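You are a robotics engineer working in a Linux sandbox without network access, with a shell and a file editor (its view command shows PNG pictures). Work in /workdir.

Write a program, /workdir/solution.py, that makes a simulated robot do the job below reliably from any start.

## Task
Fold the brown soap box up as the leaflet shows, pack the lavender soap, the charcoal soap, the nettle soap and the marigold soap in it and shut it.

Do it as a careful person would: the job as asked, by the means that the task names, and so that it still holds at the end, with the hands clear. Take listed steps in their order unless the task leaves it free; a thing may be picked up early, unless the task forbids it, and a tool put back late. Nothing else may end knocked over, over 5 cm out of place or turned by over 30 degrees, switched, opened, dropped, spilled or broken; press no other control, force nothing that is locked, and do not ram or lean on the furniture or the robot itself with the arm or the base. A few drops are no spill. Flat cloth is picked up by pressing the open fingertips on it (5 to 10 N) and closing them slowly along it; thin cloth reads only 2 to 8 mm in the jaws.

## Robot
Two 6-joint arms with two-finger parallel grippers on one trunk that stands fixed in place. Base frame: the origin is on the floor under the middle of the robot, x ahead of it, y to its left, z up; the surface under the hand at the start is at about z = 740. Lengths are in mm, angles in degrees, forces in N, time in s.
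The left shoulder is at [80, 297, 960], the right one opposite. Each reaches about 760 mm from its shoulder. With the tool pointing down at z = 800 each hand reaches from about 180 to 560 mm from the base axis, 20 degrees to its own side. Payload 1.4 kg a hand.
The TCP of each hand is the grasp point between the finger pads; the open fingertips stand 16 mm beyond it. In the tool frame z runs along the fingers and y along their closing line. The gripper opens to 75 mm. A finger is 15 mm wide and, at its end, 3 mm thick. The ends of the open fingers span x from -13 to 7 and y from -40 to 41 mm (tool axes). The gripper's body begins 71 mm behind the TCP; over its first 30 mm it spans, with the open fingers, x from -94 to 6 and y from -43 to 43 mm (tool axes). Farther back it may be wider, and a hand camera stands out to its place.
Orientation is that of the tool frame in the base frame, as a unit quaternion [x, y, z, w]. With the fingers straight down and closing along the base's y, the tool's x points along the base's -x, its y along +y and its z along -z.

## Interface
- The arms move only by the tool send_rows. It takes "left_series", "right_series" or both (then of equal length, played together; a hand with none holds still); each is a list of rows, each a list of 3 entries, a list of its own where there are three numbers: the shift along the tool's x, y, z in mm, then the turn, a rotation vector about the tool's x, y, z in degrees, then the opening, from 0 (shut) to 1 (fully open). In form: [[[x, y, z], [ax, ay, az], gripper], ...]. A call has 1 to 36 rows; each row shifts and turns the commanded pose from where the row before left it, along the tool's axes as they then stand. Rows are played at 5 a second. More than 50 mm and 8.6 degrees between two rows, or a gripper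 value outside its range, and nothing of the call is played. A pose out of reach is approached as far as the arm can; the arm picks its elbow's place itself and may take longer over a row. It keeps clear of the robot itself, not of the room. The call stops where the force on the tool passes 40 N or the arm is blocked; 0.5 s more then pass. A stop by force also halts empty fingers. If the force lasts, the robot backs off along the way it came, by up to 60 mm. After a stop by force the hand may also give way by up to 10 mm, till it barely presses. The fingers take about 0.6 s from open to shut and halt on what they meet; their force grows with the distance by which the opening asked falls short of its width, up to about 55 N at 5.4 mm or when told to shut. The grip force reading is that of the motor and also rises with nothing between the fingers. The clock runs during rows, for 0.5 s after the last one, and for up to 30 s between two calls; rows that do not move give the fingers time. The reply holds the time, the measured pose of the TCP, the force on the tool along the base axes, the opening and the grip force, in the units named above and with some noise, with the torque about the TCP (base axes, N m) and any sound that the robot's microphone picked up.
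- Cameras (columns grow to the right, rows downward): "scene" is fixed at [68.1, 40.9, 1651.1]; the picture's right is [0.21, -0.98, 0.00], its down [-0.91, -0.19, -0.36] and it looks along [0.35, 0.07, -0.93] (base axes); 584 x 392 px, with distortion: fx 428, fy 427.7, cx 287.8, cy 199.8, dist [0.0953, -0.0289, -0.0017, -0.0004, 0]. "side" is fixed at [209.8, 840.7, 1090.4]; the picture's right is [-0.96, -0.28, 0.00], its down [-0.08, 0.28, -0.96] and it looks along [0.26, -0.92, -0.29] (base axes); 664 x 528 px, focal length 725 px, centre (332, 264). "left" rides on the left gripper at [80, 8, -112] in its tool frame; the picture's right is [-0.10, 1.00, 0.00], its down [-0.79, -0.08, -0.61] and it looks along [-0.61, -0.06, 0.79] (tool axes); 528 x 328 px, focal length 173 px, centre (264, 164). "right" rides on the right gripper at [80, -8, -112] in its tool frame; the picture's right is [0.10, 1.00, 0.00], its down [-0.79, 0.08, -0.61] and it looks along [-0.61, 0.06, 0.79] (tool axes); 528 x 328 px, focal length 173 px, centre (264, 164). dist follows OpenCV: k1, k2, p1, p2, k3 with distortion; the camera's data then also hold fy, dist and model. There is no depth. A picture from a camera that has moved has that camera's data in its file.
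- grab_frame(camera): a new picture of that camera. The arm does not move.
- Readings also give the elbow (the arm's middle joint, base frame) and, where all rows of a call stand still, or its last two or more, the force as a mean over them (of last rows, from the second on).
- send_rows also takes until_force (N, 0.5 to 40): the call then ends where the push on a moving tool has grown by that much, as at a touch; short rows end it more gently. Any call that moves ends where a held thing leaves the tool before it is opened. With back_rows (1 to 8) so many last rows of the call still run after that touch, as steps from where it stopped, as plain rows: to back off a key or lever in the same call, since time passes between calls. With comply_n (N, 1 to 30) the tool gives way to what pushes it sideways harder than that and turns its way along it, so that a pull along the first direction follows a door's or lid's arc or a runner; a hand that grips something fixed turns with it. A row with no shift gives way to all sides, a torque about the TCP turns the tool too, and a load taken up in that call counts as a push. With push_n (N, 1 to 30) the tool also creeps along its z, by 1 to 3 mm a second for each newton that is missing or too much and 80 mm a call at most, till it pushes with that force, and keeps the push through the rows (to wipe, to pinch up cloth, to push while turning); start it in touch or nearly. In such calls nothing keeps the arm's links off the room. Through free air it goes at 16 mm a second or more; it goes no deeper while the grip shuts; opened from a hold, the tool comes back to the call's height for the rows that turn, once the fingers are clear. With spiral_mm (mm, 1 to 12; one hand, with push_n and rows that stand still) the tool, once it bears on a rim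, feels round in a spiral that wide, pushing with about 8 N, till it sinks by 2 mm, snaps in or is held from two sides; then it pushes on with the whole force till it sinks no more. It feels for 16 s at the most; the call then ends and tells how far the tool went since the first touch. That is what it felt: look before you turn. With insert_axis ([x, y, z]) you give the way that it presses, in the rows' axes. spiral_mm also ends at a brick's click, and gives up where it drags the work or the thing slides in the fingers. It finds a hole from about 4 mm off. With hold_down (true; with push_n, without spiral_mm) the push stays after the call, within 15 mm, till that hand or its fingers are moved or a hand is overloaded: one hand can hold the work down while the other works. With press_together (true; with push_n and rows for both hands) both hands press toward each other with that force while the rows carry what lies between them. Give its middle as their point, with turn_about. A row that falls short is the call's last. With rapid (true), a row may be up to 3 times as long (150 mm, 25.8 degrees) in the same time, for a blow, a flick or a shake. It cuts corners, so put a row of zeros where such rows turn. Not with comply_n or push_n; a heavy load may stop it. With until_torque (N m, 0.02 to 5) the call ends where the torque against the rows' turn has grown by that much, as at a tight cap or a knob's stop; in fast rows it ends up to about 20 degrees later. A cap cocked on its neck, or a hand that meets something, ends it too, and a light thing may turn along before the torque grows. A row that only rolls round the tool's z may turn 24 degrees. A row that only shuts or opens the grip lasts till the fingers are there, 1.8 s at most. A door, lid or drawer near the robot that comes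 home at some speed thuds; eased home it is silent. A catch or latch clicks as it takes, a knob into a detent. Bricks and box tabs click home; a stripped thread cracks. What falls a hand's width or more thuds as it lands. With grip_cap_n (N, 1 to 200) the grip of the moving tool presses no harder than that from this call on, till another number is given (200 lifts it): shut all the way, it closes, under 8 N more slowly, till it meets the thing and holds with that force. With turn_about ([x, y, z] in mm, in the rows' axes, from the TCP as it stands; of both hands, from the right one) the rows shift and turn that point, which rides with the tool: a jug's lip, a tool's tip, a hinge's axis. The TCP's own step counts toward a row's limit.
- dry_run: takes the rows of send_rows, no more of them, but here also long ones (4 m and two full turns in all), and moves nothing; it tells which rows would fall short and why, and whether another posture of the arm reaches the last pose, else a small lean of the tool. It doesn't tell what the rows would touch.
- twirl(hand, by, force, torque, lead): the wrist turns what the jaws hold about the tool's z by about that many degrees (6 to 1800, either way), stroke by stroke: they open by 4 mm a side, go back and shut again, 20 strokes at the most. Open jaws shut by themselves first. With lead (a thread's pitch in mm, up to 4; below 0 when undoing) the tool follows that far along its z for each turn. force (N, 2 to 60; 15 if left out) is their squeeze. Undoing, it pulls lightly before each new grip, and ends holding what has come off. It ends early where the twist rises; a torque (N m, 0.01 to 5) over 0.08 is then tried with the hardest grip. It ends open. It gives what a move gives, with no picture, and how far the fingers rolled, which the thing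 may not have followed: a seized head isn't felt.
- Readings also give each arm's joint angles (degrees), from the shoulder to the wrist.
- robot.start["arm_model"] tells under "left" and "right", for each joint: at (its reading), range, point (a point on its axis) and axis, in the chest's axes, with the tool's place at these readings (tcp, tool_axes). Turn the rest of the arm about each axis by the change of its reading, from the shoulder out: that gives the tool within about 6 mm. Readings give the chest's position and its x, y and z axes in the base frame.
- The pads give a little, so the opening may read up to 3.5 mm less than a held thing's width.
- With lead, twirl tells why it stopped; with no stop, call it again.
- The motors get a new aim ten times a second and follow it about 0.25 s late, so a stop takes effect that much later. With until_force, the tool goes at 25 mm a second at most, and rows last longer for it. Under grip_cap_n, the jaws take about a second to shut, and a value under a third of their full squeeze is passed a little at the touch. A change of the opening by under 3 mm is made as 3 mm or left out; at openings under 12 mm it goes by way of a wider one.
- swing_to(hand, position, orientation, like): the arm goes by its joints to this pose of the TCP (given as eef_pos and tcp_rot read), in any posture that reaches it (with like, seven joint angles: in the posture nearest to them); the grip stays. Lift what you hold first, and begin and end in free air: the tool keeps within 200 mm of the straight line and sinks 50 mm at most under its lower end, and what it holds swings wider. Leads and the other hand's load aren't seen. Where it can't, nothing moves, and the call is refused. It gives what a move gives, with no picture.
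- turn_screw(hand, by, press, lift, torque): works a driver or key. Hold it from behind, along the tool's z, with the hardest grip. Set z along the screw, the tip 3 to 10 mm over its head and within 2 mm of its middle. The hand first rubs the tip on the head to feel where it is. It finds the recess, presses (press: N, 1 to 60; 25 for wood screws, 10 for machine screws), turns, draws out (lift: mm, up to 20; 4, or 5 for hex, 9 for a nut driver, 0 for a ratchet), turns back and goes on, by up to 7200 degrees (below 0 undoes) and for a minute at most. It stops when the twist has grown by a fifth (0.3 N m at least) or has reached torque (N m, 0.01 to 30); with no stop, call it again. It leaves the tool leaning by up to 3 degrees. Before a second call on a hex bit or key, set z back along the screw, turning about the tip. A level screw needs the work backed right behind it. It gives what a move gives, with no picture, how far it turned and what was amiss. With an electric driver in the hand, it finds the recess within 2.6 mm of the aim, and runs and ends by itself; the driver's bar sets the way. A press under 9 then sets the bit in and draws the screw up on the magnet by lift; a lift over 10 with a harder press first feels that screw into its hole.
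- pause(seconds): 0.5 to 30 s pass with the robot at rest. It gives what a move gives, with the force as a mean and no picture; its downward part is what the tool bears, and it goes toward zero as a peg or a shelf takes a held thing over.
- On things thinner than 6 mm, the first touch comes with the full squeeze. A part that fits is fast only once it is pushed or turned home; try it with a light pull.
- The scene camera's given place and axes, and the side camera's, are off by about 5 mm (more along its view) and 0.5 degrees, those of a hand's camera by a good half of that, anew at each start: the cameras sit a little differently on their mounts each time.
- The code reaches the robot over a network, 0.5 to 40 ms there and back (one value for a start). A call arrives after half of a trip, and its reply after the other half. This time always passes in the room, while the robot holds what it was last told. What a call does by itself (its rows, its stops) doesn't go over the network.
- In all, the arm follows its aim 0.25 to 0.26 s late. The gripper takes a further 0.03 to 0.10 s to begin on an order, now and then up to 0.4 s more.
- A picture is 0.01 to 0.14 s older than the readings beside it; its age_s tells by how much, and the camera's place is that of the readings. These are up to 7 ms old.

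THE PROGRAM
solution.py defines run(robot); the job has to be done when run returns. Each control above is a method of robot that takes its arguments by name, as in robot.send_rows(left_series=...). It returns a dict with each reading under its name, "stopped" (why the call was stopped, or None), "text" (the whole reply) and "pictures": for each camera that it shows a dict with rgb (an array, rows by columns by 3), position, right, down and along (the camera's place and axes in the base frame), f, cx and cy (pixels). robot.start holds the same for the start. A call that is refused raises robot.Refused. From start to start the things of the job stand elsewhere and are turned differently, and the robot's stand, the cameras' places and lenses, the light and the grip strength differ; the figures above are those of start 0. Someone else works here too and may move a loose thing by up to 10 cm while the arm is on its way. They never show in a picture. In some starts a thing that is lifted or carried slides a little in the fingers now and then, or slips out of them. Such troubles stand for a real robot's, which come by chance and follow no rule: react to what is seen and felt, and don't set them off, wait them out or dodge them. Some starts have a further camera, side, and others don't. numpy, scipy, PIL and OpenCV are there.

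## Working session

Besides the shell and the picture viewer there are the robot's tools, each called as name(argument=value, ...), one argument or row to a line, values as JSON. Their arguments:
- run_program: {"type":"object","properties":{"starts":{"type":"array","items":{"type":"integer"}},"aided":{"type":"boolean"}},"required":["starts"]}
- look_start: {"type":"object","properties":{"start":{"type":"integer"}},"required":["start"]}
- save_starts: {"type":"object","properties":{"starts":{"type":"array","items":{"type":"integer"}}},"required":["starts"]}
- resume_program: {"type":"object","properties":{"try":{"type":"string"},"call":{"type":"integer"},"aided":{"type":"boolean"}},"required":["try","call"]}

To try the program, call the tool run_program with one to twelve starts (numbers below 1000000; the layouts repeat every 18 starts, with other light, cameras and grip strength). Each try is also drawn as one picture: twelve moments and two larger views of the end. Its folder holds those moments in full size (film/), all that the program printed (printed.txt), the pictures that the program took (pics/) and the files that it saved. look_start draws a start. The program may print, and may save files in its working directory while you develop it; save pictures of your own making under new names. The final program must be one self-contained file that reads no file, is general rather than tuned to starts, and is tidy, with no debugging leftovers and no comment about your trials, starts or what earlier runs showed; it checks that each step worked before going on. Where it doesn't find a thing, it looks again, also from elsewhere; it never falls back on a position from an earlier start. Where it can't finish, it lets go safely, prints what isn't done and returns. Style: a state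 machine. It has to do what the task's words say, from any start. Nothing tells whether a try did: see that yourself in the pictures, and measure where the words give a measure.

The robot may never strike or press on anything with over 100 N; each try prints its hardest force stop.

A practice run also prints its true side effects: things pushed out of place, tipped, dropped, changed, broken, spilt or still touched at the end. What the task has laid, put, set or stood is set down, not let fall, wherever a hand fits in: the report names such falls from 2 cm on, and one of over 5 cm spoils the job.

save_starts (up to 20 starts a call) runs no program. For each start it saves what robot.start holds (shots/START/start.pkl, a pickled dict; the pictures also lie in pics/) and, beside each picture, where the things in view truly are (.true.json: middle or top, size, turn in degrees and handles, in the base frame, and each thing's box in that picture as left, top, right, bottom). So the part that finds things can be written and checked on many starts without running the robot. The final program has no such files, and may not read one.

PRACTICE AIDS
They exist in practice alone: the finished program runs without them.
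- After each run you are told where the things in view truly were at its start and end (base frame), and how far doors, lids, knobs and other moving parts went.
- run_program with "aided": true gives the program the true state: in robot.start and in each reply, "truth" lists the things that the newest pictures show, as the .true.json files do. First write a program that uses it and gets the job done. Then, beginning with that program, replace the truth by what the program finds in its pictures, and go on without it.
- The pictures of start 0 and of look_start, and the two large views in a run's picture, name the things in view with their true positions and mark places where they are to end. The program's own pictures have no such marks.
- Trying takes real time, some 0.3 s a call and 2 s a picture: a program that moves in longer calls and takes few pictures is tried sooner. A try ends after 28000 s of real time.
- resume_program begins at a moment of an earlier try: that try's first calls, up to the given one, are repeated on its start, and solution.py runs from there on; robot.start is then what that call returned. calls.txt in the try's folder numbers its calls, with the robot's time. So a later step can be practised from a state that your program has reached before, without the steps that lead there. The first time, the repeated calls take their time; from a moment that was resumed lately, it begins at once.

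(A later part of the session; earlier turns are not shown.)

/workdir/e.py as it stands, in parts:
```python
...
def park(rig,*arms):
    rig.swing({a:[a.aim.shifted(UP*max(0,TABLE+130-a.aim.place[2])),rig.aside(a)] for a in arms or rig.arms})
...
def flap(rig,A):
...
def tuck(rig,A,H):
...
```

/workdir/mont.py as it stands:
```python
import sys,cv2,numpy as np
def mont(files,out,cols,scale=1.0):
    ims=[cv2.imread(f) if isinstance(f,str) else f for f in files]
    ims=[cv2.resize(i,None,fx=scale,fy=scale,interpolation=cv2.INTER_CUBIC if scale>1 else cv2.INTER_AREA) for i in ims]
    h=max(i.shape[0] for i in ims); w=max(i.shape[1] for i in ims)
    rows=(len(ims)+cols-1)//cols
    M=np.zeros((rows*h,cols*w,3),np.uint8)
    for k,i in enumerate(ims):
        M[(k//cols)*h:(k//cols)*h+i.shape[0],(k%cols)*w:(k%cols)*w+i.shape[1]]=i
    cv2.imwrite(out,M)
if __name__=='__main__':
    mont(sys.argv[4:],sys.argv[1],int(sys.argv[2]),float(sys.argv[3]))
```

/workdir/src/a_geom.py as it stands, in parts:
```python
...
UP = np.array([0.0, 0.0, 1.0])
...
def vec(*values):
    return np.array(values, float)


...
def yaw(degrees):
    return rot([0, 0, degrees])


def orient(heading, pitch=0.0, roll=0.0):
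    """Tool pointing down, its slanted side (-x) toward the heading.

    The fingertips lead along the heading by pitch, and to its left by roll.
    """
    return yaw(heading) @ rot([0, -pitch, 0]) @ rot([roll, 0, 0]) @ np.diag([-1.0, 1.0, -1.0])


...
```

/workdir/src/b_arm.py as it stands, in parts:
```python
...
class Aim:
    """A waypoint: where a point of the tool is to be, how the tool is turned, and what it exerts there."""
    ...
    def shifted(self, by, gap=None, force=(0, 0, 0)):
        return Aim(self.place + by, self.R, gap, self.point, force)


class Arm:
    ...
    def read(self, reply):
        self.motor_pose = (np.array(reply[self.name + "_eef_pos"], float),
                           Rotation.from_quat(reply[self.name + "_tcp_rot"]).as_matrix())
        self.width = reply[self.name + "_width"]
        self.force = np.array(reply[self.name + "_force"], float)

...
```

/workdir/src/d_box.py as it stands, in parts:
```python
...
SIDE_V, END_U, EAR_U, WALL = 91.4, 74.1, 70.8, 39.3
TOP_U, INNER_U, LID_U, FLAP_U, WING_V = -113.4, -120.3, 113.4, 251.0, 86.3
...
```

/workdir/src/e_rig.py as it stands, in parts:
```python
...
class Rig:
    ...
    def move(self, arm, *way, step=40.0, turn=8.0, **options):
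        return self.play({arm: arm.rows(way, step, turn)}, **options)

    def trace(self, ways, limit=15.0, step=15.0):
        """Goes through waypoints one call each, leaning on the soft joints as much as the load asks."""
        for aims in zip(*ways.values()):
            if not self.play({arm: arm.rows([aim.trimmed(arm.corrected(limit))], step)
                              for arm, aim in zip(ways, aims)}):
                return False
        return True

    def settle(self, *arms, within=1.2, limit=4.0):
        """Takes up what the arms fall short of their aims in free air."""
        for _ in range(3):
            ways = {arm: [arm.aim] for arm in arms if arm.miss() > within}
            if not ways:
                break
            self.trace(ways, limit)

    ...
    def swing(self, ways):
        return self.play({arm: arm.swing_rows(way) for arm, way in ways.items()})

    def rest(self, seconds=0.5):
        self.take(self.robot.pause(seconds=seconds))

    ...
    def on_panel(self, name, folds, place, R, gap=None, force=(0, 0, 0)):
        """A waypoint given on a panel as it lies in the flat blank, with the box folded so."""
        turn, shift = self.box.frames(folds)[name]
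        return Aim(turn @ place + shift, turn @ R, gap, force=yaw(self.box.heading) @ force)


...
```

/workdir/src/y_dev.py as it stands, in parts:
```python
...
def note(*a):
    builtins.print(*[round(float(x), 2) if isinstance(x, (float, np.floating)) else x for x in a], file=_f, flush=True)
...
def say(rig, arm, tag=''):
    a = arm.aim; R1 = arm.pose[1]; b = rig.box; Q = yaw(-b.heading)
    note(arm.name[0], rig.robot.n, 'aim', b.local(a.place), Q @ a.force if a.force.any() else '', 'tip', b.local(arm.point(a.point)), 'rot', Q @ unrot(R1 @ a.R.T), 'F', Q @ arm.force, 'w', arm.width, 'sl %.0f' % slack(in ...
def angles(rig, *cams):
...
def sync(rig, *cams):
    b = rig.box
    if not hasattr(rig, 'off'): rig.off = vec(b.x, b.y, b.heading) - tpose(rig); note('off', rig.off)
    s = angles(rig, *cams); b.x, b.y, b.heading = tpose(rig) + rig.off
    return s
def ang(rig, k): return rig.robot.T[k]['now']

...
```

```bash
cd /workdir; cat src/e_rig.py src/y_dev.py; cat mk.sh last.sh; cat lab.py
```

```text
# ---------------------------------------------------------------- the robot

class Rig:
    """Both arms, the cameras and what is known about the box."""

    def __init__(self, robot):
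        self.robot = robot
        self.left, self.right = self.arms = [Arm(name, robot.start) for name in ("left", "right")]
        self.box = None
        self.reply = robot.start

    def take(self, reply):
        self.reply = reply
        for arm in self.arms:
            arm.read(reply)

    def play(self, plans, **options):
        """Plays rows for one arm or both; tells whether all of them ran."""
        count = max(len(rows) for rows in plans.values())
        plans = {arm: rows + rows[-1:] * (count - len(rows)) for arm, rows in plans.items()}
        for first in range(0, count, 36):
            series = {arm.name + "_series": arm.series(rows[first:first + 36]) for arm, rows in plans.items()}
            self.take(self.robot.send_rows(**series, **options))
            if self.reply["stopped"] or "out of reach" in self.reply["text"]:
                for arm in plans:
                    arm.give_in()
                return False
        return True

    def move(self, arm, *way, step=40.0, turn=8.0, **options):
        return self.play({arm: arm.rows(way, step, turn)}, **options)

    def trace(self, ways, limit=15.0, step=15.0):
        """Goes through waypoints one call each, leaning on the soft joints as much as the load asks."""
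        for aims in zip(*ways.values()):
            if not self.play({arm: arm.rows([aim.trimmed(arm.corrected(limit))], step)
                              for arm, aim in zip(ways, aims)}):
                return False
        return True

    def settle(self, *arms, within=1.2, limit=4.0):
        """Takes up what the arms fall short of their aims in free air."""
        for _ in range(3):
            ways = {arm: [arm.aim] for arm in arms if arm.miss() > within}
            if not ways:
                break
            self.trace(ways, limit)

    def grip(self, gaps, **options):
        """Opens or shuts the fingers and waits for them."""
        for arm, gap in gaps.items():
            arm.gap = gap
        self.take(self.robot.send_rows(**{arm.name + "_series": [[[0, 0, 0], [0, 0, 0], gap / OPENING]] * 2
                                          for arm, gap in gaps.items()}, **options))

    def swing(self, ways):
        return self.play({arm: arm.swing_rows(way) for arm, way in ways.items()})

    def rest(self, seconds=0.5):
        self.take(self.robot.pause(seconds=seconds))

    def picture(self, name):
        return self.robot.grab_frame(camera=name)["pictures"][name]

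    def look(self, arm):
        picture = self.picture(arm.name)
        return View(picture, arm.camera(picture))

    def aside(self, arm):
        return Aim((290, 330 * arm.side, 915), orient(0, 10), OPENING)

    def on_box(self, place, heading=0.0, pitch=0.0, roll=0.0, gap=None, point=(0, 0, TIP), force=(0, 0, 0)):
        """A waypoint given in the box frame."""
        box = self.box
        return Aim(box.at(place), orient(box.heading + heading, pitch, roll), gap, point, yaw(box.heading) @ force)

    def on_panel(self, name, folds, place, R, gap=None, force=(0, 0, 0)):
        """A waypoint given on a panel as it lies in the flat blank, with the box folded so."""
        turn, shift = self.box.frames(folds)[name]
        return Aim(turn @ place + shift, turn @ R, gap, force=yaw(self.box.heading) @ force)


def survey(rig):
    """Finds the blank, and looks at it from several sides to learn the arms' errors."""
    rig.swing({arm: [rig.aside(arm)] for arm in rig.arms})
    score, rig.box = find_blank([View(rig.picture("scene"))])
    if score < 0.5:
        raise Trouble("the blank is not to be seen")
    box = rig.box
    middle = box.at([20, 0, 0])
    sightings = []
    for arm in rig.arms:
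        pictures = []
        for x, y, z, heading, pitch, roll in ((0, 90, 170, 0, 15, 10), (-20, 60, 140, 75, 25, 0),
                                              (0, 20, 110, 35, 5, -15), (30, 70, 110, 0, 20, 28),
                                              (-30, 110, 130, 50, 0, 0)):
            p = vec(np.clip(middle[0] + x, 340, 430), middle[1] * 0.7 + y * arm.side, TABLE + z)
            rig.swing({arm: [Aim(p, orient(-heading * arm.side, pitch, -roll * arm.side), OPENING, (0, 0, 0))]})
            rig.rest()
            pictures.append(rig.picture(arm.name))
        rig.swing({arm: [rig.aside(arm)]})
        arm.eye_shift = find_eye_shift(arm, pictures)
        for picture in pictures:
            view = View(picture, arm.camera(picture))
            if place_camera(view, box, rough=True):
                sightings.append((arm, picture, (box.local(view.position), yaw(-box.heading) @ view.axes)))
    misfit = calibrate(rig.arms, box, sightings)
    note("survey", score, len(sightings), misfit, box.x, box.y, box.heading)
    for arm in rig.arms:
        note(arm.name, arm.joint_error, arm.base_error, arm.eye_shift, arm.eye_turn)


# ---- dev hooks
import pickle, builtins, copy
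np.set_printoptions(suppress=True, linewidth=200, precision=1)
_f = open('out.txt', 'w')
def note(*a):
    builtins.print(*[round(float(x), 2) if isinstance(x, (float, np.floating)) else x for x in a], file=_f, flush=True)
STRICT = True
class Abort(Exception): pass
class Spy:
    def __init__(s, robot):
        s.robot = robot; s.start = robot.start; s.Refused = robot.Refused; s.n = 0; s.T = {}; s.seen = []; s.log = []; s.truth(robot.start)
    def truth(s, r):
        if r.get('truth') is not None and r.get('pictures'):
            s.seen = []
            for t in r['truth']:
                k = t['name'].replace('brown soap box', '').strip() or 'box'; s.T[k] = t; s.seen.append(k)
    def __getattr__(s, name):
        def call(**kw):
            r = getattr(s.robot, name)(**kw); s.n += 1; s.truth(r)
            if name == 'grab_frame':
                s.log.append(dict(n=s.n, cam=kw['camera'], pic=r['pictures'][kw['camera']], T=dict(s.T), seen=list(s.seen)))
            elif name != 'dry_run':
                extra = [l for l in r['text'].split('\n') if not l.startswith(('t:', 'left_', 'right_', 'chest', 'left joints allow', 'right joints allow', 'stops so far'))]
                if extra or r['stopped']: note('   !', s.n, r['stopped'], extra)
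                if STRICT and (r['stopped'] or 'out of reach' in r['text']): raise Abort()
            return r
        return call
SAVED = {}; TOLD = {}
def keep(rig, tag):
    spy = rig.robot; d = {k: v for k, v in rig.__dict__.items() if k not in ('robot', 'reply')}
    SAVED[tag] = pickle.dumps(dict(n=spy.n, T=spy.T, d=dump(d)))
    pickle.dump(SAVED, open('keep.pkl', 'wb')); note('== keep', tag, 'call', spy.n, 't', rig.reply.get('t'))
def dump(x):
    if isinstance(x, (Arm, Box, Aim)): return ('@', type(x).__name__, {k: dump(v) for k, v in x.__dict__.items()})
    if isinstance(x, dict): return {k: dump(v) for k, v in x.items()}
    if isinstance(x, list): return [dump(v) for v in x]
    return x
def undump(x):
    if isinstance(x, tuple) and len(x) == 3 and isinstance(x[0], str) and x[0] == '@':
        o = object.__new__(globals()[x[1]]); o.__dict__.update(undump(x[2])); return o
    if isinstance(x, dict): return {k: undump(v) for k, v in x.items()}
    if isinstance(x, list): return [undump(v) for v in x]
    return x
def begin(robot, resume=None):
    spy = Spy(robot)
    if not resume: return Rig(spy)
    SAVED.update(pickle.load(open('/workdir/runs/%s/keep.pkl' % resume[0], 'rb')))
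    k = pickle.loads(SAVED[resume[1]]); rig = object.__new__(Rig); rig.__dict__.update(undump(k['d']))
    rig.left, rig.right = rig.arms; rig.robot = spy; rig.reply = robot.start; spy.n = k['n']; spy.T = k['T']
    if 'folds' not in rig.box.__dict__: rig.box.folds = dict.fromkeys(PANELS, 0.0)
    for a in rig.arms:
        if 'aim' not in a.__dict__: a.aim = Aim(*a.true(a.sent), point=(0, 0, 0))
        if 'trim' not in a.aim.__dict__: a.aim.trim = np.zeros(6)
    return rig
def finish(rig):
    for e in rig.robot.log:
        if e['cam'] in ('left', 'right'): e['place'] = getattr(rig, e['cam']).camera(e['pic'])
    pickle.dump(rig.robot.log, open('log.pkl', 'wb'))
def say(rig, arm, tag=''):
    a = arm.aim; R1 = arm.pose[1]; b = rig.box; Q = yaw(-b.heading)
    note(arm.name[0], rig.robot.n, 'aim', b.local(a.place), Q @ a.force if a.force.any() else '', 'tip', b.local(arm.point(a.point)), 'rot', Q @ unrot(R1 @ a.R.T), 'F', Q @ arm.force, 'w', arm.width, 'sl %.0f' % slack(inverse(arm.side, *arm.sent)), tag)
def angles(rig, *cams):
    seen = set(); T = rig.robot.T
    for c in cams: rig.picture(c); seen |= set(rig.robot.seen)
    short = lambda k: ''.join(w[0] for w in k.split()).upper()
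    b = T['box']
    now = {short(k): '%.0f' % T[k]['now'] for k in sorted(seen) if 'now' in T[k]}
    if 'box' in seen: now['box'] = '%d,%d,%d/%d/%d' % (*b['centre'], b['yaw'] + 90, b['tilt'])
    out = ' '.join('%s=%s' % (k, v) for k, v in now.items() if v != TOLD.get(k, '0') and (v != '-0' or k in TOLD)); TOLD.update(now)
    return '[' + out + ']'

def tpose(rig):
    b = rig.robot.T['box']; return vec(b['centre'][0], b['centre'][1], b['yaw'] + 90)
def sync(rig, *cams):
    b = rig.box
    if not hasattr(rig, 'off'): rig.off = vec(b.x, b.y, b.heading) - tpose(rig); note('off', rig.off)
    s = angles(rig, *cams); b.x, b.y, b.heading = tpose(rig) + rig.off
    return s
def ang(rig, k): return rig.robot.T[k]['now']

TNAME = {'front': 'front wall', 'top': 'wall top', 'inner': 'inner wall', 'back': 'back wall', 'lid': 'lid', 'flap': 'lid flap', 'left wing': 'left lid wing', 'right wing': 'right lid wing'}
def tbox(T, off=(0, 0, 0)):
    b = T['box']; box = Box(*(vec(b['centre'][0], b['centre'][1], b['yaw'] + 90) + off))
    for k in PANELS:
        t = T.get(TNAME.get(k, k))
        if t and 'now' in t: box.folds[k] = t['now']
    return box
def overlay(view, box, scale=2, colour=(0, 255, 0)):
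    im = cv2.resize(np.ascontiguousarray(view.picture['rgb'][..., ::-1]), None, fx=scale, fy=scale, interpolation=cv2.INTER_CUBIC)
    return wire(im, view, box, scale, colour)
def wire(im, view, box, scale, colour):
    F = box.frames()
    for k, (_, o, _, _) in PANELS.items():
        R, t = F[k]; P = np.c_[o, np.full(len(o), CARD / 2)] @ R.T + t
        if (view.local(P)[:, 2] > 10).all():
            cv2.polylines(im, [np.int32(((view.project(P) + .5) * scale - .5) * 16)], True, colour, 1, cv2.LINE_AA, 4)
    return im

def trial(robot, resume, body):
    rig = begin(robot, resume)
    try: body(rig, *rig.arms)
    except Abort: note('ABORT', angles(rig, 'side', 'scene') if 'side' in robot.start['pictures'] else '')
    finally: finish(rig)
#!/bin/bash
# mk.sh exp.py : dev build
cat src/[a-x]_*.py src/y_dev.py $1 > solution.py; python3 -m py_compile solution.py
#!/bin/bash
# last.sh [cols scale filter]: print out.txt of the newest run and tile its pictures
D=$(ls -d runs/*/ | sort -V | tail -1); echo $D; cat $D/out.txt 2>/dev/null| sed "s/ sl [0-9]*//; s/\.0\b//g; s/  */ /g" | cut -c1-260; tail -5 $D/printed.txt | cut -c1-300
if [ -n "$1" ]; then F=$(ls $D/pics/*.png | grep -v '/000_' | grep -E "${3:-png}"); echo $F | sed "s#$D/pics/##g"; python3 mont.py v/a.png $1 $2 $F; fi
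import pickle,glob,sys
from mont import mont
exec(''.join(open(f).read() for f in sorted(glob.glob('/workdir/src/[a-y]_*.py'))).replace("open('out.txt', 'w')","__import__('sys').stdout"))
def state(run,tag):
    K=pickle.loads(pickle.load(open('/workdir/runs/%s/keep.pkl'%run,'rb'))[tag]);return undump(K['d'])
def log(run):
    L=pickle.load(open('/workdir/runs/%s/log.pkl'%run,'rb'));T={}
    for e in L: T=dict(T,**e['T']);e['T']=T
    return L
```

```bash
cd /workdir; cat x1.py; echo ------; cat x3.py
```

```text
def hold(rig,arm,u,v,f,lean=35,fv=0,fu=0):
    h=lambda z,f=0:rig.on_box([u,v,z],0,5,-arm.side*lean,0,force=(fu*(f>0),fv*(f>0),-f))
    rig.swing({arm:[h(70)]});rig.move(arm,h(3),h(3,f),step=15)
def unhold(rig,arm):
    a=arm.aim;rig.move(arm,a.shifted((0,0,0)),a.shifted((0,0,10)),a.shifted((0,0,80)),step=20)
def side(rig,A,H):
    s=A.side;W=rig.on_box
    hold(rig,H,-10,-s*15,25,fv=s*6)
    def p(th,d=0,N=0,T=0,z=0):
        a=vec(0,s*cos(th),sin(th));n=vec(0,-s*sin(th),cos(th))
        return W(vec(-15,s*SIDE_V,z)+(WALL+d)*a,0,0,-s*5,75,(0,s*37.5,TIP),-N*a+T*n)
    rig.swing({A:[p(0,10,z=70)]})
    rig.move(A,p(0,10,z=15),p(0,8,T=-3),step=12);say(rig,A,'down')
    rig.move(A,p(0,0,15,-3),step=14);say(rig,A,'push')
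    rig.move(A,p(2,0,16,2),p(18,0,15,8),p(34,0,12,10),step=10);say(rig,A,angles(rig,A.name))
    rig.move(A,p(30),p(20,20),step=15);note('rest',sync(rig,A.name));assert ang(rig,A.name+' side')>6
    def c(th,f=0,r=27):
        a=vec(0,s*cos(th),sin(th));n=vec(0,-s*sin(th),cos(th))
        return W(vec(0,s*SIDE_V,1.3)+r*a-4*n,0,0,-s*np.interp(th,(20,60,100),(40,25,5)),0,force=f*n)
    lo=lambda v,z,f=(0,0,0):W([0,s*v,z],0,0,-s*40,0,force=f)
    def polar():
        _,v,z=rig.box.local(A.point(vec(0,0,TIP)));return bearing(s*v-SIDE_V,z-1.3),np.hypot(s*v-SIDE_V,z-1.3)
    rig.move(A,lo(145,25),lo(140,1,(0,0,-2)),lo(124,1,(0,-s*3,-1)),step=12);say(rig,A,'under')
    F=7;ph,r=polar()
    for i in range(10):
        t=ph+8;a=vec(0,s*cos(t),sin(t));n=vec(0,-s*sin(t),cos(t))
        rig.move(A,W(vec(0,s*SIDE_V,1.3)+(min(r,38)-2)*a,0,0,-s*40,0,force=F*n-0.3*F*a),step=14)
        p0=ph;ph,r=polar();note('  F',F,'ph',ph,'r',r)
        if ph>50 or r>44: break
        if ph-p0<6: F=min(F+1.5,14)
    rig.move(A,c(ph,0,38),c(25,0,40),lo(140,8),step=15);note('rest',sync(rig,A.name));th=ang(rig,A.name+' side')
    rig.move(A,lo(115,3,(0,-s*1,0)),c(th+15,5),step=10);say(rig,A)
    for th in (60,75,90,105,118,130,140):
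        rig.trace({A:[c(th,5)]},8)
        if th in(60,90,118,140):say(rig,A,angles(rig,A.name) if th in(90,140) else '')
    rig.move(A,c(110,0,32),c(80,0,36),c(55,0,40),W([0,s*135,70],0,0,-s*20),step=15);note('rest',sync(rig,A.name))
    unhold(rig,H)
def ear(rig,A,e,first,top):
    s=A.side;W=rig.on_box
    def tw(ph,gap,h=16,out=1,turn=None):
        t=ph if turn is None else turn
        return W(vec(e*EAR_U,s*(SIDE_V+out),h)+35*vec(e*cos(ph),-s*sin(ph),0),-s*(t if e>0 else 180-t),0,0,gap)
    rig.swing({A:[tw(0,50,75,7,first)]})
    rig.move(A,tw(0,50,16,7,first),step=20);rig.settle(A,within=2);rig.move(A,tw(first,0),tw(first,0));say(rig,A,angles(rig,A.name))
    rig.move(A,*[tw(ph,0) for ph in np.linspace(first,top,9)[1:]]);say(rig,A,angles(rig,A.name))
    back=0.535*top
    rig.move(A,*[tw(ph,0) for ph in np.linspace(top,back,4)[1:]],tw(back,18,16,4),tw(back,18,16,4),tw(back,18,70,6),step=20);note('rest',sync(rig,A.name))
def squeeze_ear(rig,A):
    s=A.side;W=rig.on_box
    def p(along,inner,outer,h=18):
        return W([EAR_U+along,s*(SIDE_V-(inner+outer)/2),h],0,0,0,inner-outer)
    rig.move(A,p(42,22,-22,70),p(42,22,-22),step=20)
    rig.move(A,p(10,24,-20),p(-6,24,-16),p(-18,20,-8),p(-26,14,-3),step=8);say(rig,A,angles(rig,A.name))
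    rig.move(A,p(-26,1.5,1.5),p(-26,1.5,1.5));say(rig,A,angles(rig,A.name))
    rig.move(A,p(-26,14,-2),p(-18,22,-4),p(-6,24,-10),p(10,24,-18),p(16,24,-20),p(16,24,-20,70),step=12);note('rest',sync(rig,A.name))
def ears(rig,A,H):
    hold(rig,H,0,H.side*45,15,35)
    ear(rig,A,-1,25,162);ear(rig,A,1,0,120);squeeze_ear(rig,A)
    rig.swing({A:[rig.on_box([0,A.side*130,130],0,0,0,40)]})
    unhold(rig,H)
def front(rig,A,H):
    W=rig.on_box;s=A.side;v0=s*18
    hold(rig,H,0,-s*50,26,35,fu=-5);say(rig,H)
    def p(th,d=0,N=0,T=0,z=0,gap=75):
        a=vec(-cos(th),0,sin(th));n=vec(sin(th),0,cos(th))
        return W(vec(-END_U,v0,z)+(83.4+d)*a,-s*90,3,s*5*max(0,1-th/45),gap,(0,-s*gap/2,TIP),-N*a+T*n)
    rig.swing({A:[p(0,8,z=90)]})
    rig.move(A,p(0,8,z=15),p(0,5,T=-3),step=12)
    rig.move(A,p(0,0,11,-4),step=12);say(rig,A)
    way=[p(2,0,11,1),p(12,0,11,2),p(24,-1,11,2),p(34,-3,11,2),p(46,-7,11,2)]
    rig.move(A,*way,step=12);say(rig,A,angles(rig,A.name))
    rig.move(A,p(32,-2,6),p(20,0,2),p(12,12),p(0,10,z=4),step=15);note('rest',sync(rig,A.name))
    th=ang(rig,'front wall')+0.5*ang(rig,'wall top')+0.45*ang(rig,'inner wall');z=-min(25,83*sin(th)-3)
    rig.move(A,p(th,0,4,0,z),p(th+15,0,5,2,z),p(55,0,4,3,z),step=12);say(rig,A,angles(rig,A.name))
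    rig.move(A,p(70,0,2,3,z),p(85,0,0,3,z),step=12);say(rig,A,angles(rig,A.name,'side'))
def crease(rig,A):
    W=rig.on_box;s=A.side;v0=s*22
    def q(ph,gap,lean=0,up=9,f=0,du=0):
        return W(vec(-END_U-39.3*cos(ph)-up*sin(lean)+du,v0,1.3+39.3*sin(ph)+up),-s*90,8,-s*lean,gap,force=(-f*sin(ph),0,-f))
    rig.move(A,q(82,12),q(82,0),q(82,0),step=12);say(rig,A,angles(rig,A.name))
    rig.move(A,q(65,0,3,9,3),q(45,0,8,9,5),q(25,0,13,9,6),q(5,0,18,9,6),step=12);say(rig,A,angles(rig,A.name))
    rig.move(A,q(22,0,0),q(22,44,0,9,0,-8),q(22,44,0,9,0,-8),q(22,44,0,60,0,-8),step=15);note('rest',sync(rig,A.name,'side'))
def roll(rig,A):
    W=rig.on_box;s=A.side;v0=s*22
    a=lambda t:vec(-cos(t),0,sin(t))
    def q(ph,al,be,gap,lean=0,r=25,out=0):
        t=ph+al+be
        return W(vec(-END_U,v0,1.3)+39.3*a(ph)+6.9*a(ph+al)+r*a(t)+(1.3+out)*a(t-90),-s*90,8,s*lean,gap,(0,s*(gap/2+1),TIP))
    ph,al,be=[ang(rig,k) for k in('front wall','wall top','inner wall')]
    rig.move(A,q(ph,al,be,0,10,out=20).shifted(50*UP,0),q(ph,al,be,0,10,out=20),step=15);say(rig,A)
    for w in((35,55,5,0,10),(50,65,5,10,10),(65,75,8,30,10),(78,85,10,45,10),(86,95,15,55,10),(90,100,30,55,8),(90,100,45,50,5),(90,95,62,35,2),(90,90,80,20,0)):
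        rig.trace({A:[q(*w)]},12);say(rig,A,angles(rig,A.name))
        if w[2] in(8,30,62):rig.picture('side')
    p=lambda gap:W([-END_U+3.4,v0,12],-s*90,8,0,gap)
    rig.move(A,p(6),p(6));say(rig,A,angles(rig,A.name))
    rig.move(A,p(40),p(40),p(40).shifted(70*UP),step=15);note('rest',sync(rig,A.name,'side'))
def shift(rig,A,x,y,h):
    s=A.side;W=rig.on_box;b=rig.box
    g=lambda gap,z,out=1:W([0,s*(SIDE_V+out),z],0,0,0,gap)
    rig.swing({A:[g(40,75,8)]});rig.move(A,g(40,16,8),step=20);rig.settle(A,within=2);rig.move(A,g(0,16),g(0,16))
    b.x,b.y,b.heading=x,y,h
    rig.move(A,g(0,16),step=15,turn=4);rig.settle(A)
    rig.move(A,g(0,16,6),g(24,16,8),g(24,16,8),g(24,75,8),step=20);note('shift',sync(rig,A.name))
------
    rig.move(A,g(0,16,6),g(24,16,8),g(24,16,8),g(24,75,8),step=20);note('shift',sync(rig,A.name))

def roll(rig,A,v0):
    W=rig.on_box;s=A.side
    a=lambda t:vec(-cos(t),0,sin(t))
    def q(ph,al,be,gap,lean=0,m0=0,m1=0,r=24,out=0):
        t=ph+al+be;top=39.3*a(ph);p=top+6.9*a(ph+al)+r*a(t)+(1.3+out)*a(t-90)
        fu,fz=np.linalg.solve([[p[2],-p[0]],[(p-top)[2],-(p-top)[0]]],[m0,m1])
        return W(vec(-END_U,v0,1.3)+p,-s*90,8,s*lean,gap,(0,s*(gap/2+1),TIP),(fu,0,fz))
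    ph,al,be=[ang(rig,k) for k in('front wall','wall top','inner wall')]
    rig.move(A,q(ph,al,be,0,15,out=20).shifted(30*UP,0),q(ph,al,be,0,15,out=10),step=15);say(rig,A)
    for w in((65,55,5,0,15,100,80),(80,60,6,0,10,160,120),(88,66,8,10,5,190,140),(89,78,9,40,0,190,150)):
        rig.trace({A:[q(*w)]},5);say(rig,A,angles(rig,A.name))
    def p(z,gap,down=0,inward=0,near=-76.5,lean=0):
        return W([near,v0,z],-s*90,8,-s*lean,gap,(0,-s*gap/2,TIP),(inward,0,-down))
    tipz=lambda:rig.box.local(A.point(vec(0,0,TIP)))[2]
    rig.move(A,p(38,40,7,0,-86));say(rig,A,angles(rig,A.name))
    F=10
    for i in range(8):
        z=tipz();gap=30 if z>30 else 24
        rig.move(A,p(min(z-4,36),gap,F,1));say(rig,A,angles(rig,A.name))
        if tipz()<24:break
        if z-tipz()<3:F=min(F+3,25)
    rig.rest();keep(rig,'plunge')
    rig.move(A,p(26,24,5,0,-81,18));say(rig,A,angles(rig,A.name))
    rig.move(A,p(24,0,2,0,-81,18),p(24,0,2,0,-81,18));say(rig,A,angles(rig,A.name))
    rig.move(A,p(23,0,2,0,-76,9));say(rig,A,angles(rig,A.name))
    rig.move(A,p(22,0,2,0,-71,0));say(rig,A,angles(rig,A.name))
    rig.move(A,p(22,0,2,0,-69,-6));say(rig,A,angles(rig,A.name))
    rig.move(A,p(22,14,0,0,-78),p(22,14,0,0,-78));say(rig,A,angles(rig,A.name))
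    rig.move(A,p(22,30,0,0,-84),p(22,30,0,0,-84),p(80,30,0,0,-84),step=15);note('rest',sync(rig,A.name,'side'))
```

```bash
cd /workdir; cat x4.py; echo -----; cat e9.py; echo; echo ---- 039; diff <(cat src/[a-x]_*.py src/y_dev.py x1.py) runs/039_start9/solution.py | grep '^>' | cut -c3- | tail -70
```

```text
def land(rig,A,aim):
    rig.move(A,aim.shifted(12*UP),step=20);rig.settle(A,within=2)
    for f in (4,7,10,13):
        rig.move(A,aim.shifted(0*UP,None,-f*UP),step=8)
        if A.point(aim.point)[2]<aim.place[2]+1.2:break
    say(rig,A,'down');return f
def park(rig,*arms):
    rig.swing({a:[a.aim.shifted(UP*max(0,TABLE+130-a.aim.place[2])),rig.aside(a)] for a in arms or rig.arms})
def lid_up(rig,A,H):
    W=rig.on_box;s=A.side
    def g(gap,z=20,tilt=0,f=0):
        return W(vec(-END_U,0,0)+rot([0,-tilt,0])@vec(3.4,-s*35,z),s*90,0,-s*tilt,gap,force=(0,0,-f))
    rig.swing({H:[g(40,80)]});rig.move(H,g(40),step=20);rig.settle(H,within=2);rig.move(H,g(0),g(0));say(rig,H,angles(rig,H.name))
    rig.move(H,g(0,20,10,2),turn=4);say(rig,H,angles(rig,H.name,'side'))
    def c(th,v,T=0,r=112,under=6,roll=42):
        a=vec(cos(th),0,sin(th));n=vec(-sin(th),0,cos(th))
        return W(vec(END_U,s*v,0)+r*a-under*n,0,5,-s*roll,0,force=T*n)
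    rig.swing({A:[c(7,150).shifted(60*UP,0)]})
    rig.move(A,c(7,150),step=15);rig.settle(A,within=2);rig.move(A,c(7,90),step=15);say(rig,A,angles(rig,A.name))
    rig.move(A,c(28,90,1),step=15);say(rig,A,angles(rig,A.name))
    rig.move(H,g(0,20,0,4),turn=4);say(rig,H,angles(rig,H.name))
    for th in (45,60,75,90,105):
        rig.move(A,c(th,92,2.5),step=15);say(rig,A,angles(rig,A.name))
    rig.picture('side')
    rig.move(A,c(75,92),c(50,92),c(35,95),c(35,150),step=20);note('rest',sync(rig,A.name,'side'))
    rig.move(H,g(0),g(40),g(40),g(40,90),step=20)
def pack(rig,A,name,u,v):
    s=A.side;b=rig.box
    rig.picture('scene');t=rig.robot.T[name+' soap'];x,y=vec(*t['centre'][:2])+rig.off[:2]
    opts=[]
    for h in (t['yaw'],t['yaw']+180):
        for pitch in range(0,46,3):
            R=orient(h,pitch);q=A.joints(vec(x,y,748)-R[:,2]*TIP,R)
            if slack(q)>8 and q[2]>ELBOW_BEND+1: opts.append((pitch+abs(wrap(h+s*20))*0.02,h,pitch));break
    _,h,pitch=min(opts)
    g=lambda z,gap:Aim((x,y,TABLE+z),orient(h,pitch),gap)
    rig.swing({A:[g(90,75)]});rig.settle(A,within=2);rig.move(A,g(11,75),step=20);rig.settle(A,within=2)
    rig.grip({A:0},grip_cap_n=25)
    p=lambda z,gap=None,f=0:rig.on_box([u,v,z+CARD],-s*90,pitch,0,gap,force=(0,0,-f))
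    rig.move(A,g(90,0),step=25);rig.swing({A:[rig.on_box([-10,s*250,110],-s*60,pitch,0),p(85)]});rig.settle(A)
    rig.move(A,p(44),step=15);rig.settle(A);rig.trace({A:[p(24),p(11,None,2)]},3);say(rig,A)
    rig.grip({A:56},grip_cap_n=200);rig.move(A,p(85,56),step=20)
    note(sync(rig,A.name));t=rig.robot.T[name+' soap'];note(name,b.local(vec(*t['centre'])+[*rig.off[:2],0]),wrap(t['yaw']-b.heading-90,180),t['tilt'])
    park(rig,A)

def side_grip(s,al): return rot([0,90,0])@orient(-s*90,al)
def wing_aim(rig,A,bk,ld,w,gap=None,out=0,force=(0,0,0),al=68,along=182):
    s=A.side;R=side_grip(s,al)
    return rig.on_panel(A.name+' wing',{'back':bk,'lid':ld,A.name+' wing':w},vec(along,s*94,1.3)-out*R[:,2],R,gap,force)
def hold_front(rig,H):
    g=lambda gap,z=20,f=0:rig.on_box([-END_U+3.4,H.side*60,z],-H.side*90,20,0,gap,force=(0,0,-f))
    rig.swing({H:[g(36,80)]});rig.move(H,g(36),step=20);rig.settle(H,within=2);rig.grip({H:0});rig.move(H,g(0,20,10))
def let_go(rig,H):
    a=H.aim;rig.move(H,a.shifted(0*UP));rig.grip({H:36});rig.move(H,a.shifted(70*UP),step=20)
def scoop(rig,A,el,r,v,back=5,al=60):
    return rig.on_box(vec(END_U+r*cos(el)-back,A.side*v,r*sin(el)),-A.side*90,al,A.side*0,75)
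def flap(rig,A):
    s=A.side;R=side_grip(s,60)
    def p(bk,ld,f,gap=None,out=0,force=(0,0,0)):
        return rig.on_panel('flap',{'back':bk,'lid':ld,'flap':f},vec(FLAP_U+11,s*42,1.3)-out*R[:,2],R,gap,force)
    el=back(rig)+4;S=lambda *a:scoop(rig,A,*a)
    rig.swing({A:[S(el,110,170).shifted(30*UP,75)]});rig.move(A,S(el,110,160),S(el,110,98),S(65,115,98,15),S(88,135,90,32),S(88,185,70,32),S(88,188,42,32),step=20);rig.settle(A,within=2);say(rig,A,angles(rig,A.name))
    rig.move(A,p(80,8,0,8).trimmed(A.aim.trim),step=8);rig.grip({A:0});say(rig,A,angles(rig,A.name));assert A.width>1
    for w in ((65,10,35),(50,10,75),(38,8,110),(32,8,124)):
        rig.move(A,p(*w),step=20);say(rig,A,angles(rig,A.name))
    rig.move(A,p(36,7,90),p(40,6,62),step=20);rig.grip({A:24});rig.move(A,p(40,6,62,24,90),step=20);note('rest',sync(rig,A.name,'side'))
def wings(rig):
    el=back(rig)+4
    rig.swing({A:[scoop(rig,A,el,108,170).shifted(30*UP,75)] for A in rig.arms})
    rig.play({A:A.rows([scoop(rig,A,*w) for w in ((el,108,160),(el,108,98),(65,108,98,15),(88,108,94,32,68))],20) for A in rig.arms});rig.settle(*rig.arms,within=2)
    rig.play({A:A.rows([wing_aim(rig,A,80,8,0,8).trimmed(A.aim.trim)],8) for A in rig.arms});rig.grip({A:0 for A in rig.arms})
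    for A in rig.arms:say(rig,A,angles(rig,A.name))
    def each(*ways,step=20,f=0):
        rig.play({A:A.rows([wing_aim(rig,A,bk,ld,w[k],force=(0,0,-f)) for bk,ld,*w in ways],step) for k,A in enumerate(rig.arms)})
        for A in rig.arms:say(rig,A,angles(rig,A.name))
    each((70,22,0,0),f=3);each((55,38,0,0),f=4.5);each((48,45,0,0),f=2.5)
    each((58,32,20,20),(58,32,45,45),(58,32,65,65))
    each((58,32,95,50),(58,32,125,40));rig.picture('side');each((58,32,70,60),(58,32,55,95),(58,32,50,125))
    each((58,32,62,62),(45,25,62,62))
    rig.grip({A:20 for A in rig.arms});rig.play({A:A.rows([wing_aim(rig,A,45,25,62,20,60)],20) for A in rig.arms});note('rest',sync(rig,'left','right','side'))
def close(rig):
    def p(A,bk,ld,w,f=0,out=0,push=0):
        s=A.side;a=rig.on_panel(A.name+' wing',{'back':bk,'lid':ld,A.name+' wing':w},vec(203,s*108,-3-out),np.eye(3))
        el=bk+ld
        return Aim(a.place,orient(rig.box.heading,20,-s*28),0,force=yaw(rig.box.heading)@vec(-push*sin(el),-s*f,push*cos(el)))
    bk,ld=back(rig),ang(rig,'lid');w0={A:ang(rig,A.name+' lid wing') for A in rig.arms}
    rig.swing({A:[p(A,bk,ld,w0[A],0,15).shifted(vec(0,A.side*30,20),0)] for A in rig.arms})
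    rig.play({A:A.rows([p(A,bk,ld,w0[A],0,6)],15) for A in rig.arms});rig.settle(*rig.arms,within=2)
    for w in ((bk+2,ld+1,75,2),(bk+4,ld+2,90,4),(55,30,98,5),(68,40,98,5,0,.5),(81,50,98,5,0,.7),(90,60,98,5,0,1),(90,70,96,5,0,1)):
        rig.trace({A:[p(A,*w)] for A in rig.arms},3)
        for A in rig.arms:say(rig,A,angles(rig,A.name))
        if w[1] in(30,50,70):rig.picture('side')
    rig.play({A:A.rows([p(A,90,70,96,0,0),p(A,90,70,90,0,12),p(A,90,70,90,0,25).shifted(40*UP)],15) for A in rig.arms});note('rest',sync(rig,'left','right','side'))
def back(rig):
    T=rig.robot.T;l=T['lid'];return float(np.degrees(np.arctan2(l['centre'][2]-741.3,(vec(*l['centre'][:2])-tpose(rig)[:2])@vec(cos(tpose(rig)[2]),sin(tpose(rig)[2]))-END_U)))-bearing(39.3+68.8*cos(l['now']),68.8*sin(l['now']))
def tuck(rig,A,H):
    s=A.side;W=rig.on_box
    def h(ld,f,r=30,up=0):
        return W(vec(END_U-r*sin(ld),-s*55,41.9+r*cos(ld)+up),0,8,s*25,0,force=(-0.3*f,0,-f))
    def t(ld,fl,f=0,out=0,down=0,d=22):
        a=rig.on_panel('flap',{'back':90,'lid':ld,'flap':fl},vec(FLAP_U+d,s*40,-3-out),np.eye(3))
        return Aim(a.place,orient(rig.box.heading-s*90,28,s*12),0,force=yaw(rig.box.heading)@vec(f,0,-down))
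    ld,fl=ang(rig,'lid'),ang(rig,'lid flap')
    rig.swing({a:[a.aim.shifted(50*UP)] for a in rig.arms})
    rig.swing({H:[h(ld,0,30,70)],A:[t(ld,fl,0,25).shifted(50*UP,0)]})
    rig.move(H,h(ld,0,30,6),h(ld,4),step=15);rig.move(A,t(ld,fl,0,8),step=15);rig.settle(A,within=2);say(rig,A,angles(rig,A.name))
    for w in ((ld,75,2),(ld,92,4),(ld+3,103,5),(ld+8,103,5,0,2,17),(80,100,5,0,3,12)):
        rig.trace({A:[t(*w)]},3);say(rig,A,angles(rig,A.name,'side'))
    rig.move(A,t(80,100,0,0,0,12),t(80,100,0,25,0,12).shifted(20*UP),step=15);note(sync(rig,A.name,'side'))
    rig.move(H,h(80,0),h(80,0,30,80),step=20);park(rig,H)
    p=lambda z,f=0:W([-50,s*10,z],-s*45,10,0,0,force=(0,0,-f))
    rig.move(A,p(100),p(64),step=20)
    for z,f in((52,4),(44,8),(42,14),(42,20)):
        rig.move(A,p(z,f),step=10);say(rig,A,angles(rig,A.name))
    rig.move(A,p(42),p(100),step=20);note(sync(rig,A.name,'side'));park(rig,A)
    for i in range(3):rig.rest(10);note(sync(rig,'scene','side'))
-----
def body(rig,L,R):
    tuck(rig,R,L)
    keep(rig,'shut')
def run(robot): trial(robot,('056_start9','close'),body)

---- 039
        for lean in np.arange(0, 60, 1.0):
            if q[3] < JOINT_HIGH[3] - 7 and q[2] > JOINT_LOW[2] + 12:
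                break
        return q
    def frames(self):
            (R, t), turn = frames[parent], rot(axis * self.folds[name])
                extra = [l for l in r['text'].split('\n') if not l.startswith(('t:', 'left_', 'right_', 'chest', 'left joints allow', 'right joints allow'))]

def press_side(rig,A,H):
    s=A.side;W=rig.on_box
    hold(rig,H,-10,-s*30,20,fv=s*4)
    def c(th,f=0,r=30):
        a=vec(0,s*cos(th),sin(th));n=vec(0,-s*sin(th),cos(th))
        return W(vec(0,s*SIDE_V,1.3)+r*a-4*n,0,0,-s*np.interp(th,(20,60,100),(40,25,10)),0,force=f*n)
    rig.swing({A:[W([0,s*135,80],0,0,-s*20,0)]})
    rig.move(A,c(50),step=15)
    for th,f in ((75,2),(90,3),(105,4),(120,5),(135,7),(145,12),(155,18),(165,24),(170,28)):
        rig.trace({A:[c(th,f)]},5)
        if th>150:say(rig,A,angles(rig,A.name))
    rig.move(A,c(150,3),c(125,0,32),c(100,0,34),c(70,0,38),W([0,s*135,70],0,0,-s*20),step=15);note('rest',sync(rig,A.name))
    unhold(rig,H)
def ear(rig,A,e,first,top):
    s=A.side;W=rig.on_box
    def tw(ph,gap,h=16,out=0,turn=None):
        t=ph if turn is None else turn
        return W(vec(e*EAR_U,s*(SIDE_V+out),h)+35*vec(e*cos(ph),-s*sin(ph),0),-s*(t if e>0 else 180-t),0,0,gap)
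    rig.swing({A:[tw(-20,60,75,0,first)]})
    rig.move(A,tw(-20,60,16,0,first),step=20);rig.settle(A,within=2);say(rig,A,angles(rig,A.name));rig.move(A,tw(0,30,16,0,first),tw(first,0),tw(first,0));say(rig,A,angles(rig,A.name))
    rig.move(A,*[tw(ph,0) for ph in np.linspace(first,top,9)[1:]]);say(rig,A,angles(rig,A.name))
    back=0.535*top
    rig.move(A,*[tw(ph,0) for ph in np.linspace(top,back,4)[1:]],tw(back,18,16,1),tw(back,18,16,1),tw(back,18,70,2),step=20);note('rest',sync(rig,A.name))
def run(robot):
    rig=begin(robot,('038_start9','p'));L,R=rig.arms;W=rig.on_box;b=rig.box
    note(sync(rig,'right','left'))
    rig.swing({R:[rig.aside(R)]})
    press_side(rig,L,R)
    rig.swing({a:[rig.aside(a)] for a in rig.arms})
    rig.rest();keep(rig,'sides')
    for A,H in ((R,L),(L,R)):
        ears(rig,A,H)
        rig.swing({a:[rig.aside(a)] for a in rig.arms})
    shift(rig,R,392,10,0)
    rig.swing({a:[rig.aside(a)] for a in rig.arms})
    rig.rest();note(sync(rig,'scene'));keep(rig,'ears')
    front(rig,R,L)
    rig.rest();keep(rig,'front')
    finish(rig)
```

```bash
cd /workdir; echo ---- 044; tail -45 runs/044_start9/solution.py | cut -c1-250; echo ---- 045; tail -25 runs/045_start9/solution.py | cut -c1-250; ./last.sh
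```

```text
---- 044
    rig.move(A,p(th,0,4,0,z),p(th+15,0,5,2,z),p(55,0,4,3,z),step=12);say(rig,A,angles(rig,A.name))
    rig.move(A,p(70,0,2,3,z),p(85,0,0,3,z),step=12);say(rig,A,angles(rig,A.name,'side'))
def crease(rig,A):
    W=rig.on_box;s=A.side;v0=s*22
    def q(ph,gap,lean=0,up=9,f=0,du=0):
        return W(vec(-END_U-39.3*cos(ph)-up*sin(lean)+du,v0,1.3+39.3*sin(ph)+up),-s*90,8,-s*lean,gap,force=(-f*sin(ph),0,-f))
    rig.move(A,q(82,12),q(82,0),q(82,0),step=12);say(rig,A,angles(rig,A.name))
    rig.move(A,q(65,0,3,9,3),q(45,0,8,9,5),q(25,0,13,9,6),q(5,0,18,9,6),step=12);say(rig,A,angles(rig,A.name))
    rig.move(A,q(22,0,0),q(22,44,0,9,0,-8),q(22,44,0,9,0,-8),q(22,44,0,60,0,-8),step=15);note('rest',sync(rig,A.name,'side'))
def roll(rig,A):
    W=rig.on_box;s=A.side;v0=s*22
    a=lambda t:vec(-cos(t),0,sin(t))
    def q(ph,al,be,gap,lean=0,r=25,out=0):
        t=ph+al+be
        return W(vec(-END_U,v0,1.3)+39.3*a(ph)+6.9*a(ph+al)+r*a(t)+(1.3+out)*a(t-90),-s*90,8,s*lean,gap,(0,s*(gap/2+1),TIP))
    ph,al,be=[ang(rig,k) for k in('front wall','wall top','inner wall')]
    rig.move(A,q(ph,al,be,0,10,out=20).shifted(50*UP,0),q(ph,al,be,0,10,out=20),step=15);say(rig,A)
    for w in((35,55,5,0,10),(50,65,5,10,10),(65,75,8,30,10),(78,85,10,45,10),(86,95,15,55,10),(90,100,30,55,8),(90,100,45,50,5),(90,95,62,35,2),(90,90,80,20,0)):
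        rig.trace({A:[q(*w)]},12);say(rig,A,angles(rig,A.name))
        if w[2] in(8,30,62):rig.picture('side')
    p=lambda gap:W([-END_U+3.4,v0,12],-s*90,8,0,gap)
    rig.move(A,p(6),p(6));say(rig,A,angles(rig,A.name))
    rig.move(A,p(40),p(40),p(40).shifted(70*UP),step=15);note('rest',sync(rig,A.name,'side'))
def shift(rig,A,x,y,h):
    s=A.side;W=rig.on_box;b=rig.box
    g=lambda gap,z,out=1:W([0,s*(SIDE_V+out),z],0,0,0,gap)
    rig.swing({A:[g(40,75,8)]});rig.move(A,g(40,16,8),step=20);rig.settle(A,within=2);rig.move(A,g(0,16),g(0,16))
    b.x,b.y,b.heading=x,y,h
    rig.move(A,g(0,16),step=15,turn=4);rig.settle(A)
    rig.move(A,g(0,16,6),g(24,16,8),g(24,16,8),g(24,75,8),step=20);note('shift',sync(rig,A.name))

def run(robot):
    rig=begin(robot,('043_start9','plunge'));L,R=rig.arms;W=rig.on_box;b=rig.box
    A=R;s=-1;v0=-40
    def p(z,gap,down=0,inward=0,near=-76.5,lean=0):
        return W([near,v0,z],-s*90,8,-s*lean,gap,(0,-s*gap/2,TIP),(inward,0,-down))
    rig.move(A,p(26,24,5,0,-81,18));say(rig,A,angles(rig,A.name))
    rig.move(A,p(24,0,2,0,-76,18),p(24,0,2,0,-74,18));say(rig,A,angles(rig,A.name))
    rig.move(A,p(23,0,2,0,-71,4));say(rig,A,angles(rig,A.name))
    rig.move(A,p(23,0,2,0,-71,4),p(23,0,2,0,-71,4),grip_cap_n=14);say(rig,A,angles(rig,A.name));note(rig.reply['right_grasp_force'])
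    for f in (12,20,28):
        rig.move(A,p(20,0,f,0,-71,4));say(rig,A,angles(rig,A.name))
    rig.move(A,p(18,0,0,0,-71,0),p(18,30,0,0,-84),p(18,30,0,0,-84),p(80,30,0,0,-84),step=15,grip_cap_n=200);note('rest',sync(rig,A.name,'side'))
    rig.rest();keep(rig,'roll')
    finish(rig)
---- 045
    def p(th,v,N=0,T=0,z=0,r=100):
        a=vec(cos(th),0,sin(th));n=vec(-sin(th),0,cos(th))
        return W(vec(END_U,s*v,z)+r*a,0,10,-s*3,50,(0,s*25,TIP),T*n-N*vec(0,s,0))
    rig.swing({A:[p(0,127,z=70)]})
    rig.move(A,p(0,127,z=15),p(0,125,T=-3),step=12);say(rig,A,'down')
    rig.move(A,p(0,118,7,-3),step=14);say(rig,A,'push')
    rig.move(A,p(2,118,7,1),p(12,118,7,3),step=10);say(rig,A,angles(rig,A.name))
    rig.move(A,p(24,117,7,4),p(36,116,7,4),p(46,116,6,3),step=10);say(rig,A,angles(rig,A.name))
    rig.move(A,p(25,117,4,1),p(20,132),step=15);note('rest',sync(rig,A.name,'side'))
    def c(th,v,T=0,r=100,under=8,roll=40):
        a=vec(cos(th),0,sin(th));n=vec(-sin(th),0,cos(th))
        return W(vec(END_U,s*v,0)+r*a-under*n,0,15,-s*roll,0,force=T*n)
    rig.move(A,c(12,140),c(12,105),step=15);say(rig,A,angles(rig,A.name))
    for th in (30,50,70,85,95):
        rig.move(A,c(th,100,2),step=15);say(rig,A,angles(rig,A.name))
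    rig.picture('side')
    rig.move(A,c(70,100),c(45,100),c(40,150),step=15);note('rest',sync(rig,A.name,'side'))
def run(robot):
    rig=begin(robot,('044_start9','roll'));L,R=rig.arms;W=rig.on_box;b=rig.box
    unhold(rig,L);rig.swing({L:[rig.aside(L)]})
    seat(rig,R);rig.swing({R:[rig.aside(R)]})
    rig.rest();keep(rig,'seat')
    lid_up(rig,R,L)
    rig.rest();keep(rig,'lid')
    finish(rig)
runs/058_start9/
r 587 aim [-78. -40. 92.] tip [-77.8 -39.2 92.7] rot [-0. -0.1 0.2] F [ 1.6 2.3 -0.5] w 0 [BW=88 FW=89 LLW=87 LS=90 L=76 LF=56 RFE=90 RLW=87 RS=90 WT=84 box=365,30,741/-2/0]
r 590 aim [-69.7 -40. 78.9] [2. 0. 0.] tip [-59.5 -37.4 84.3] rot [ 0.7 -1.9 -0.6] F [-4. -4. 1.6] w 0 [IW=94]
r 593 aim [-64.6 -40. 74.6] [4. 0. 0.] tip [-58.1 -37.8 79.3] rot [ 0.7 -1.1 -0.7] F [-5.7 -2.6 3.3] w 0 [BW=87 L=78]
r 596 aim [-62.3 -40. 65.6] [5. 0. 0.] tip [-56.3 -37.3 68.7] rot [ 0.2 -1.3 -0.4] F [-4.6 -3.8 1.5] w 0 [BW=86 L=85 box=367,30,741/-1/0]
r 599 aim [-63.8 -40. 58.7] [ 5. 0. -2.] tip [-58.6 -38.1 61.6] rot [ 0.5 -1. 0. ] F [-0.9 0.2 5.3] w 0 [BW=87 L=86 LF=50]
r 602 aim [-65.7 -40. 52.5] [ 5. 0. -3.] tip [-60.9 -37.8 55.3] rot [ 0.8 -0.9 -0.2] F [-4.4 -4.1 4.4] w 0 [L=89 LF=35]
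[L=88 LF=40]
r 610 aim [-50. -10. 52.] [ 0. 0. -4.] tip [-50.4 -6.6 57. ] rot [ 0.7 -0.6 0.7] F [-0.1 0.5 4.3] w 0 [BW=86 LF=44 RBE=89]
r 612 aim [-50. -10. 44.] [ 0. 0. -8.] tip [-52.7 -6.5 49.4] rot [ 0.6 -0.2 0.4] F [-2.1 -2.8 7.5] w 0 [BW=88 L=89 LF=21]
r 614 aim [-50. -10. 42.] [ 0. 0. -14.] tip [-52.6 -6.6 44.2] rot [ 0.6 -0.2 0.4] F [-0.5 0.5 12.5] w 0 [BW=87 L=92 LF=-14]
r 616 aim [-50. -10. 42.] [ 0. 0. -20.] tip [-52.5 -7.3 34.4] rot [-0. 0.2 0.4] F [ 0.8 0.9 13.6] w 0 [L=96 LF=-68]
[LF=-66]
[L=92 LF=-14]
[]
[]
== keep shut call 629 t 679.4
```

```bash
cd /workdir
python3 - <<'E'
s=open('x4.py').read()
s=s[:s.index('def tuck(')]+'''def tuck(rig,A,H):
    s=A.side;W=rig.on_box
    h=lambda z,f=0:W([END_U+14,s*5,z],0,2,s*22,0,force=(0,0,-f))
    def t(ld,fl,f=0,out=0,down=0,d=18):
        a=rig.on_panel('flap',{'back':89,'lid':ld,'flap':fl},vec(FLAP_U+d,s*5,-2-out),np.eye(3))
        return Aim(a.place,orient(rig.box.heading-s*90,22,s*25),0,force=yaw(rig.box.heading)@vec(f,0,-down))
    rig.swing({a:[a.aim.shifted(50*UP)] for a in rig.arms})
    rig.swing({H:[h(110)],A:[t(67,56,0,25).shifted(40*UP,0)]})
    rig.move(H,h(12),step=20);rig.settle(H,within=2);rig.move(H,h(0,12),step=8);say(rig,H,sync(rig,'left','right'))
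    ld,fl=ang(rig,'lid'),ang(rig,'lid flap')
    rig.move(A,t(ld,fl,0,8),step=15);rig.settle(A,within=2);say(rig,A,angles(rig,A.name))
    for w in ((ld,72,2,0,1),(70,88,4,0,1.5),(72,102,6,0,1),(77,102,6,0,1.5),(82,98,6,0,2)):
        rig.trace({A:[t(*w)]},3);say(rig,A,angles(rig,A.name,'side'))
    rig.move(A,t(82,98,0,0),t(82,98,0,25).shifted(10*UP),step=15);note(sync(rig,A.name,'side'))
    rig.move(H,h(0),h(10).shifted(vec(5,0,0)),h(100),step=20);park(rig,H)
    p=lambda z,f=0:W([-50,s*10,z],-s*45,10,0,0,force=(0,0,-f))
    rig.move(A,A.aim.shifted(50*UP),p(100),p(64),step=20)
    for z,f in((52,3),(44,5),(42,8)):
        rig.move(A,p(z,f),step=10);say(rig,A,angles(rig,A.name))
    rig.move(A,p(42),p(100),step=20);note(sync(rig,A.name,'side'));park(rig,A)
    rig.rest(10);note(sync(rig,'scene','side'))
'''
open('x4.py','w').write(s)
E
cat x1.py x4.py e9.py > e.py; ./mk.sh e.py
```

```text
(no output)
```

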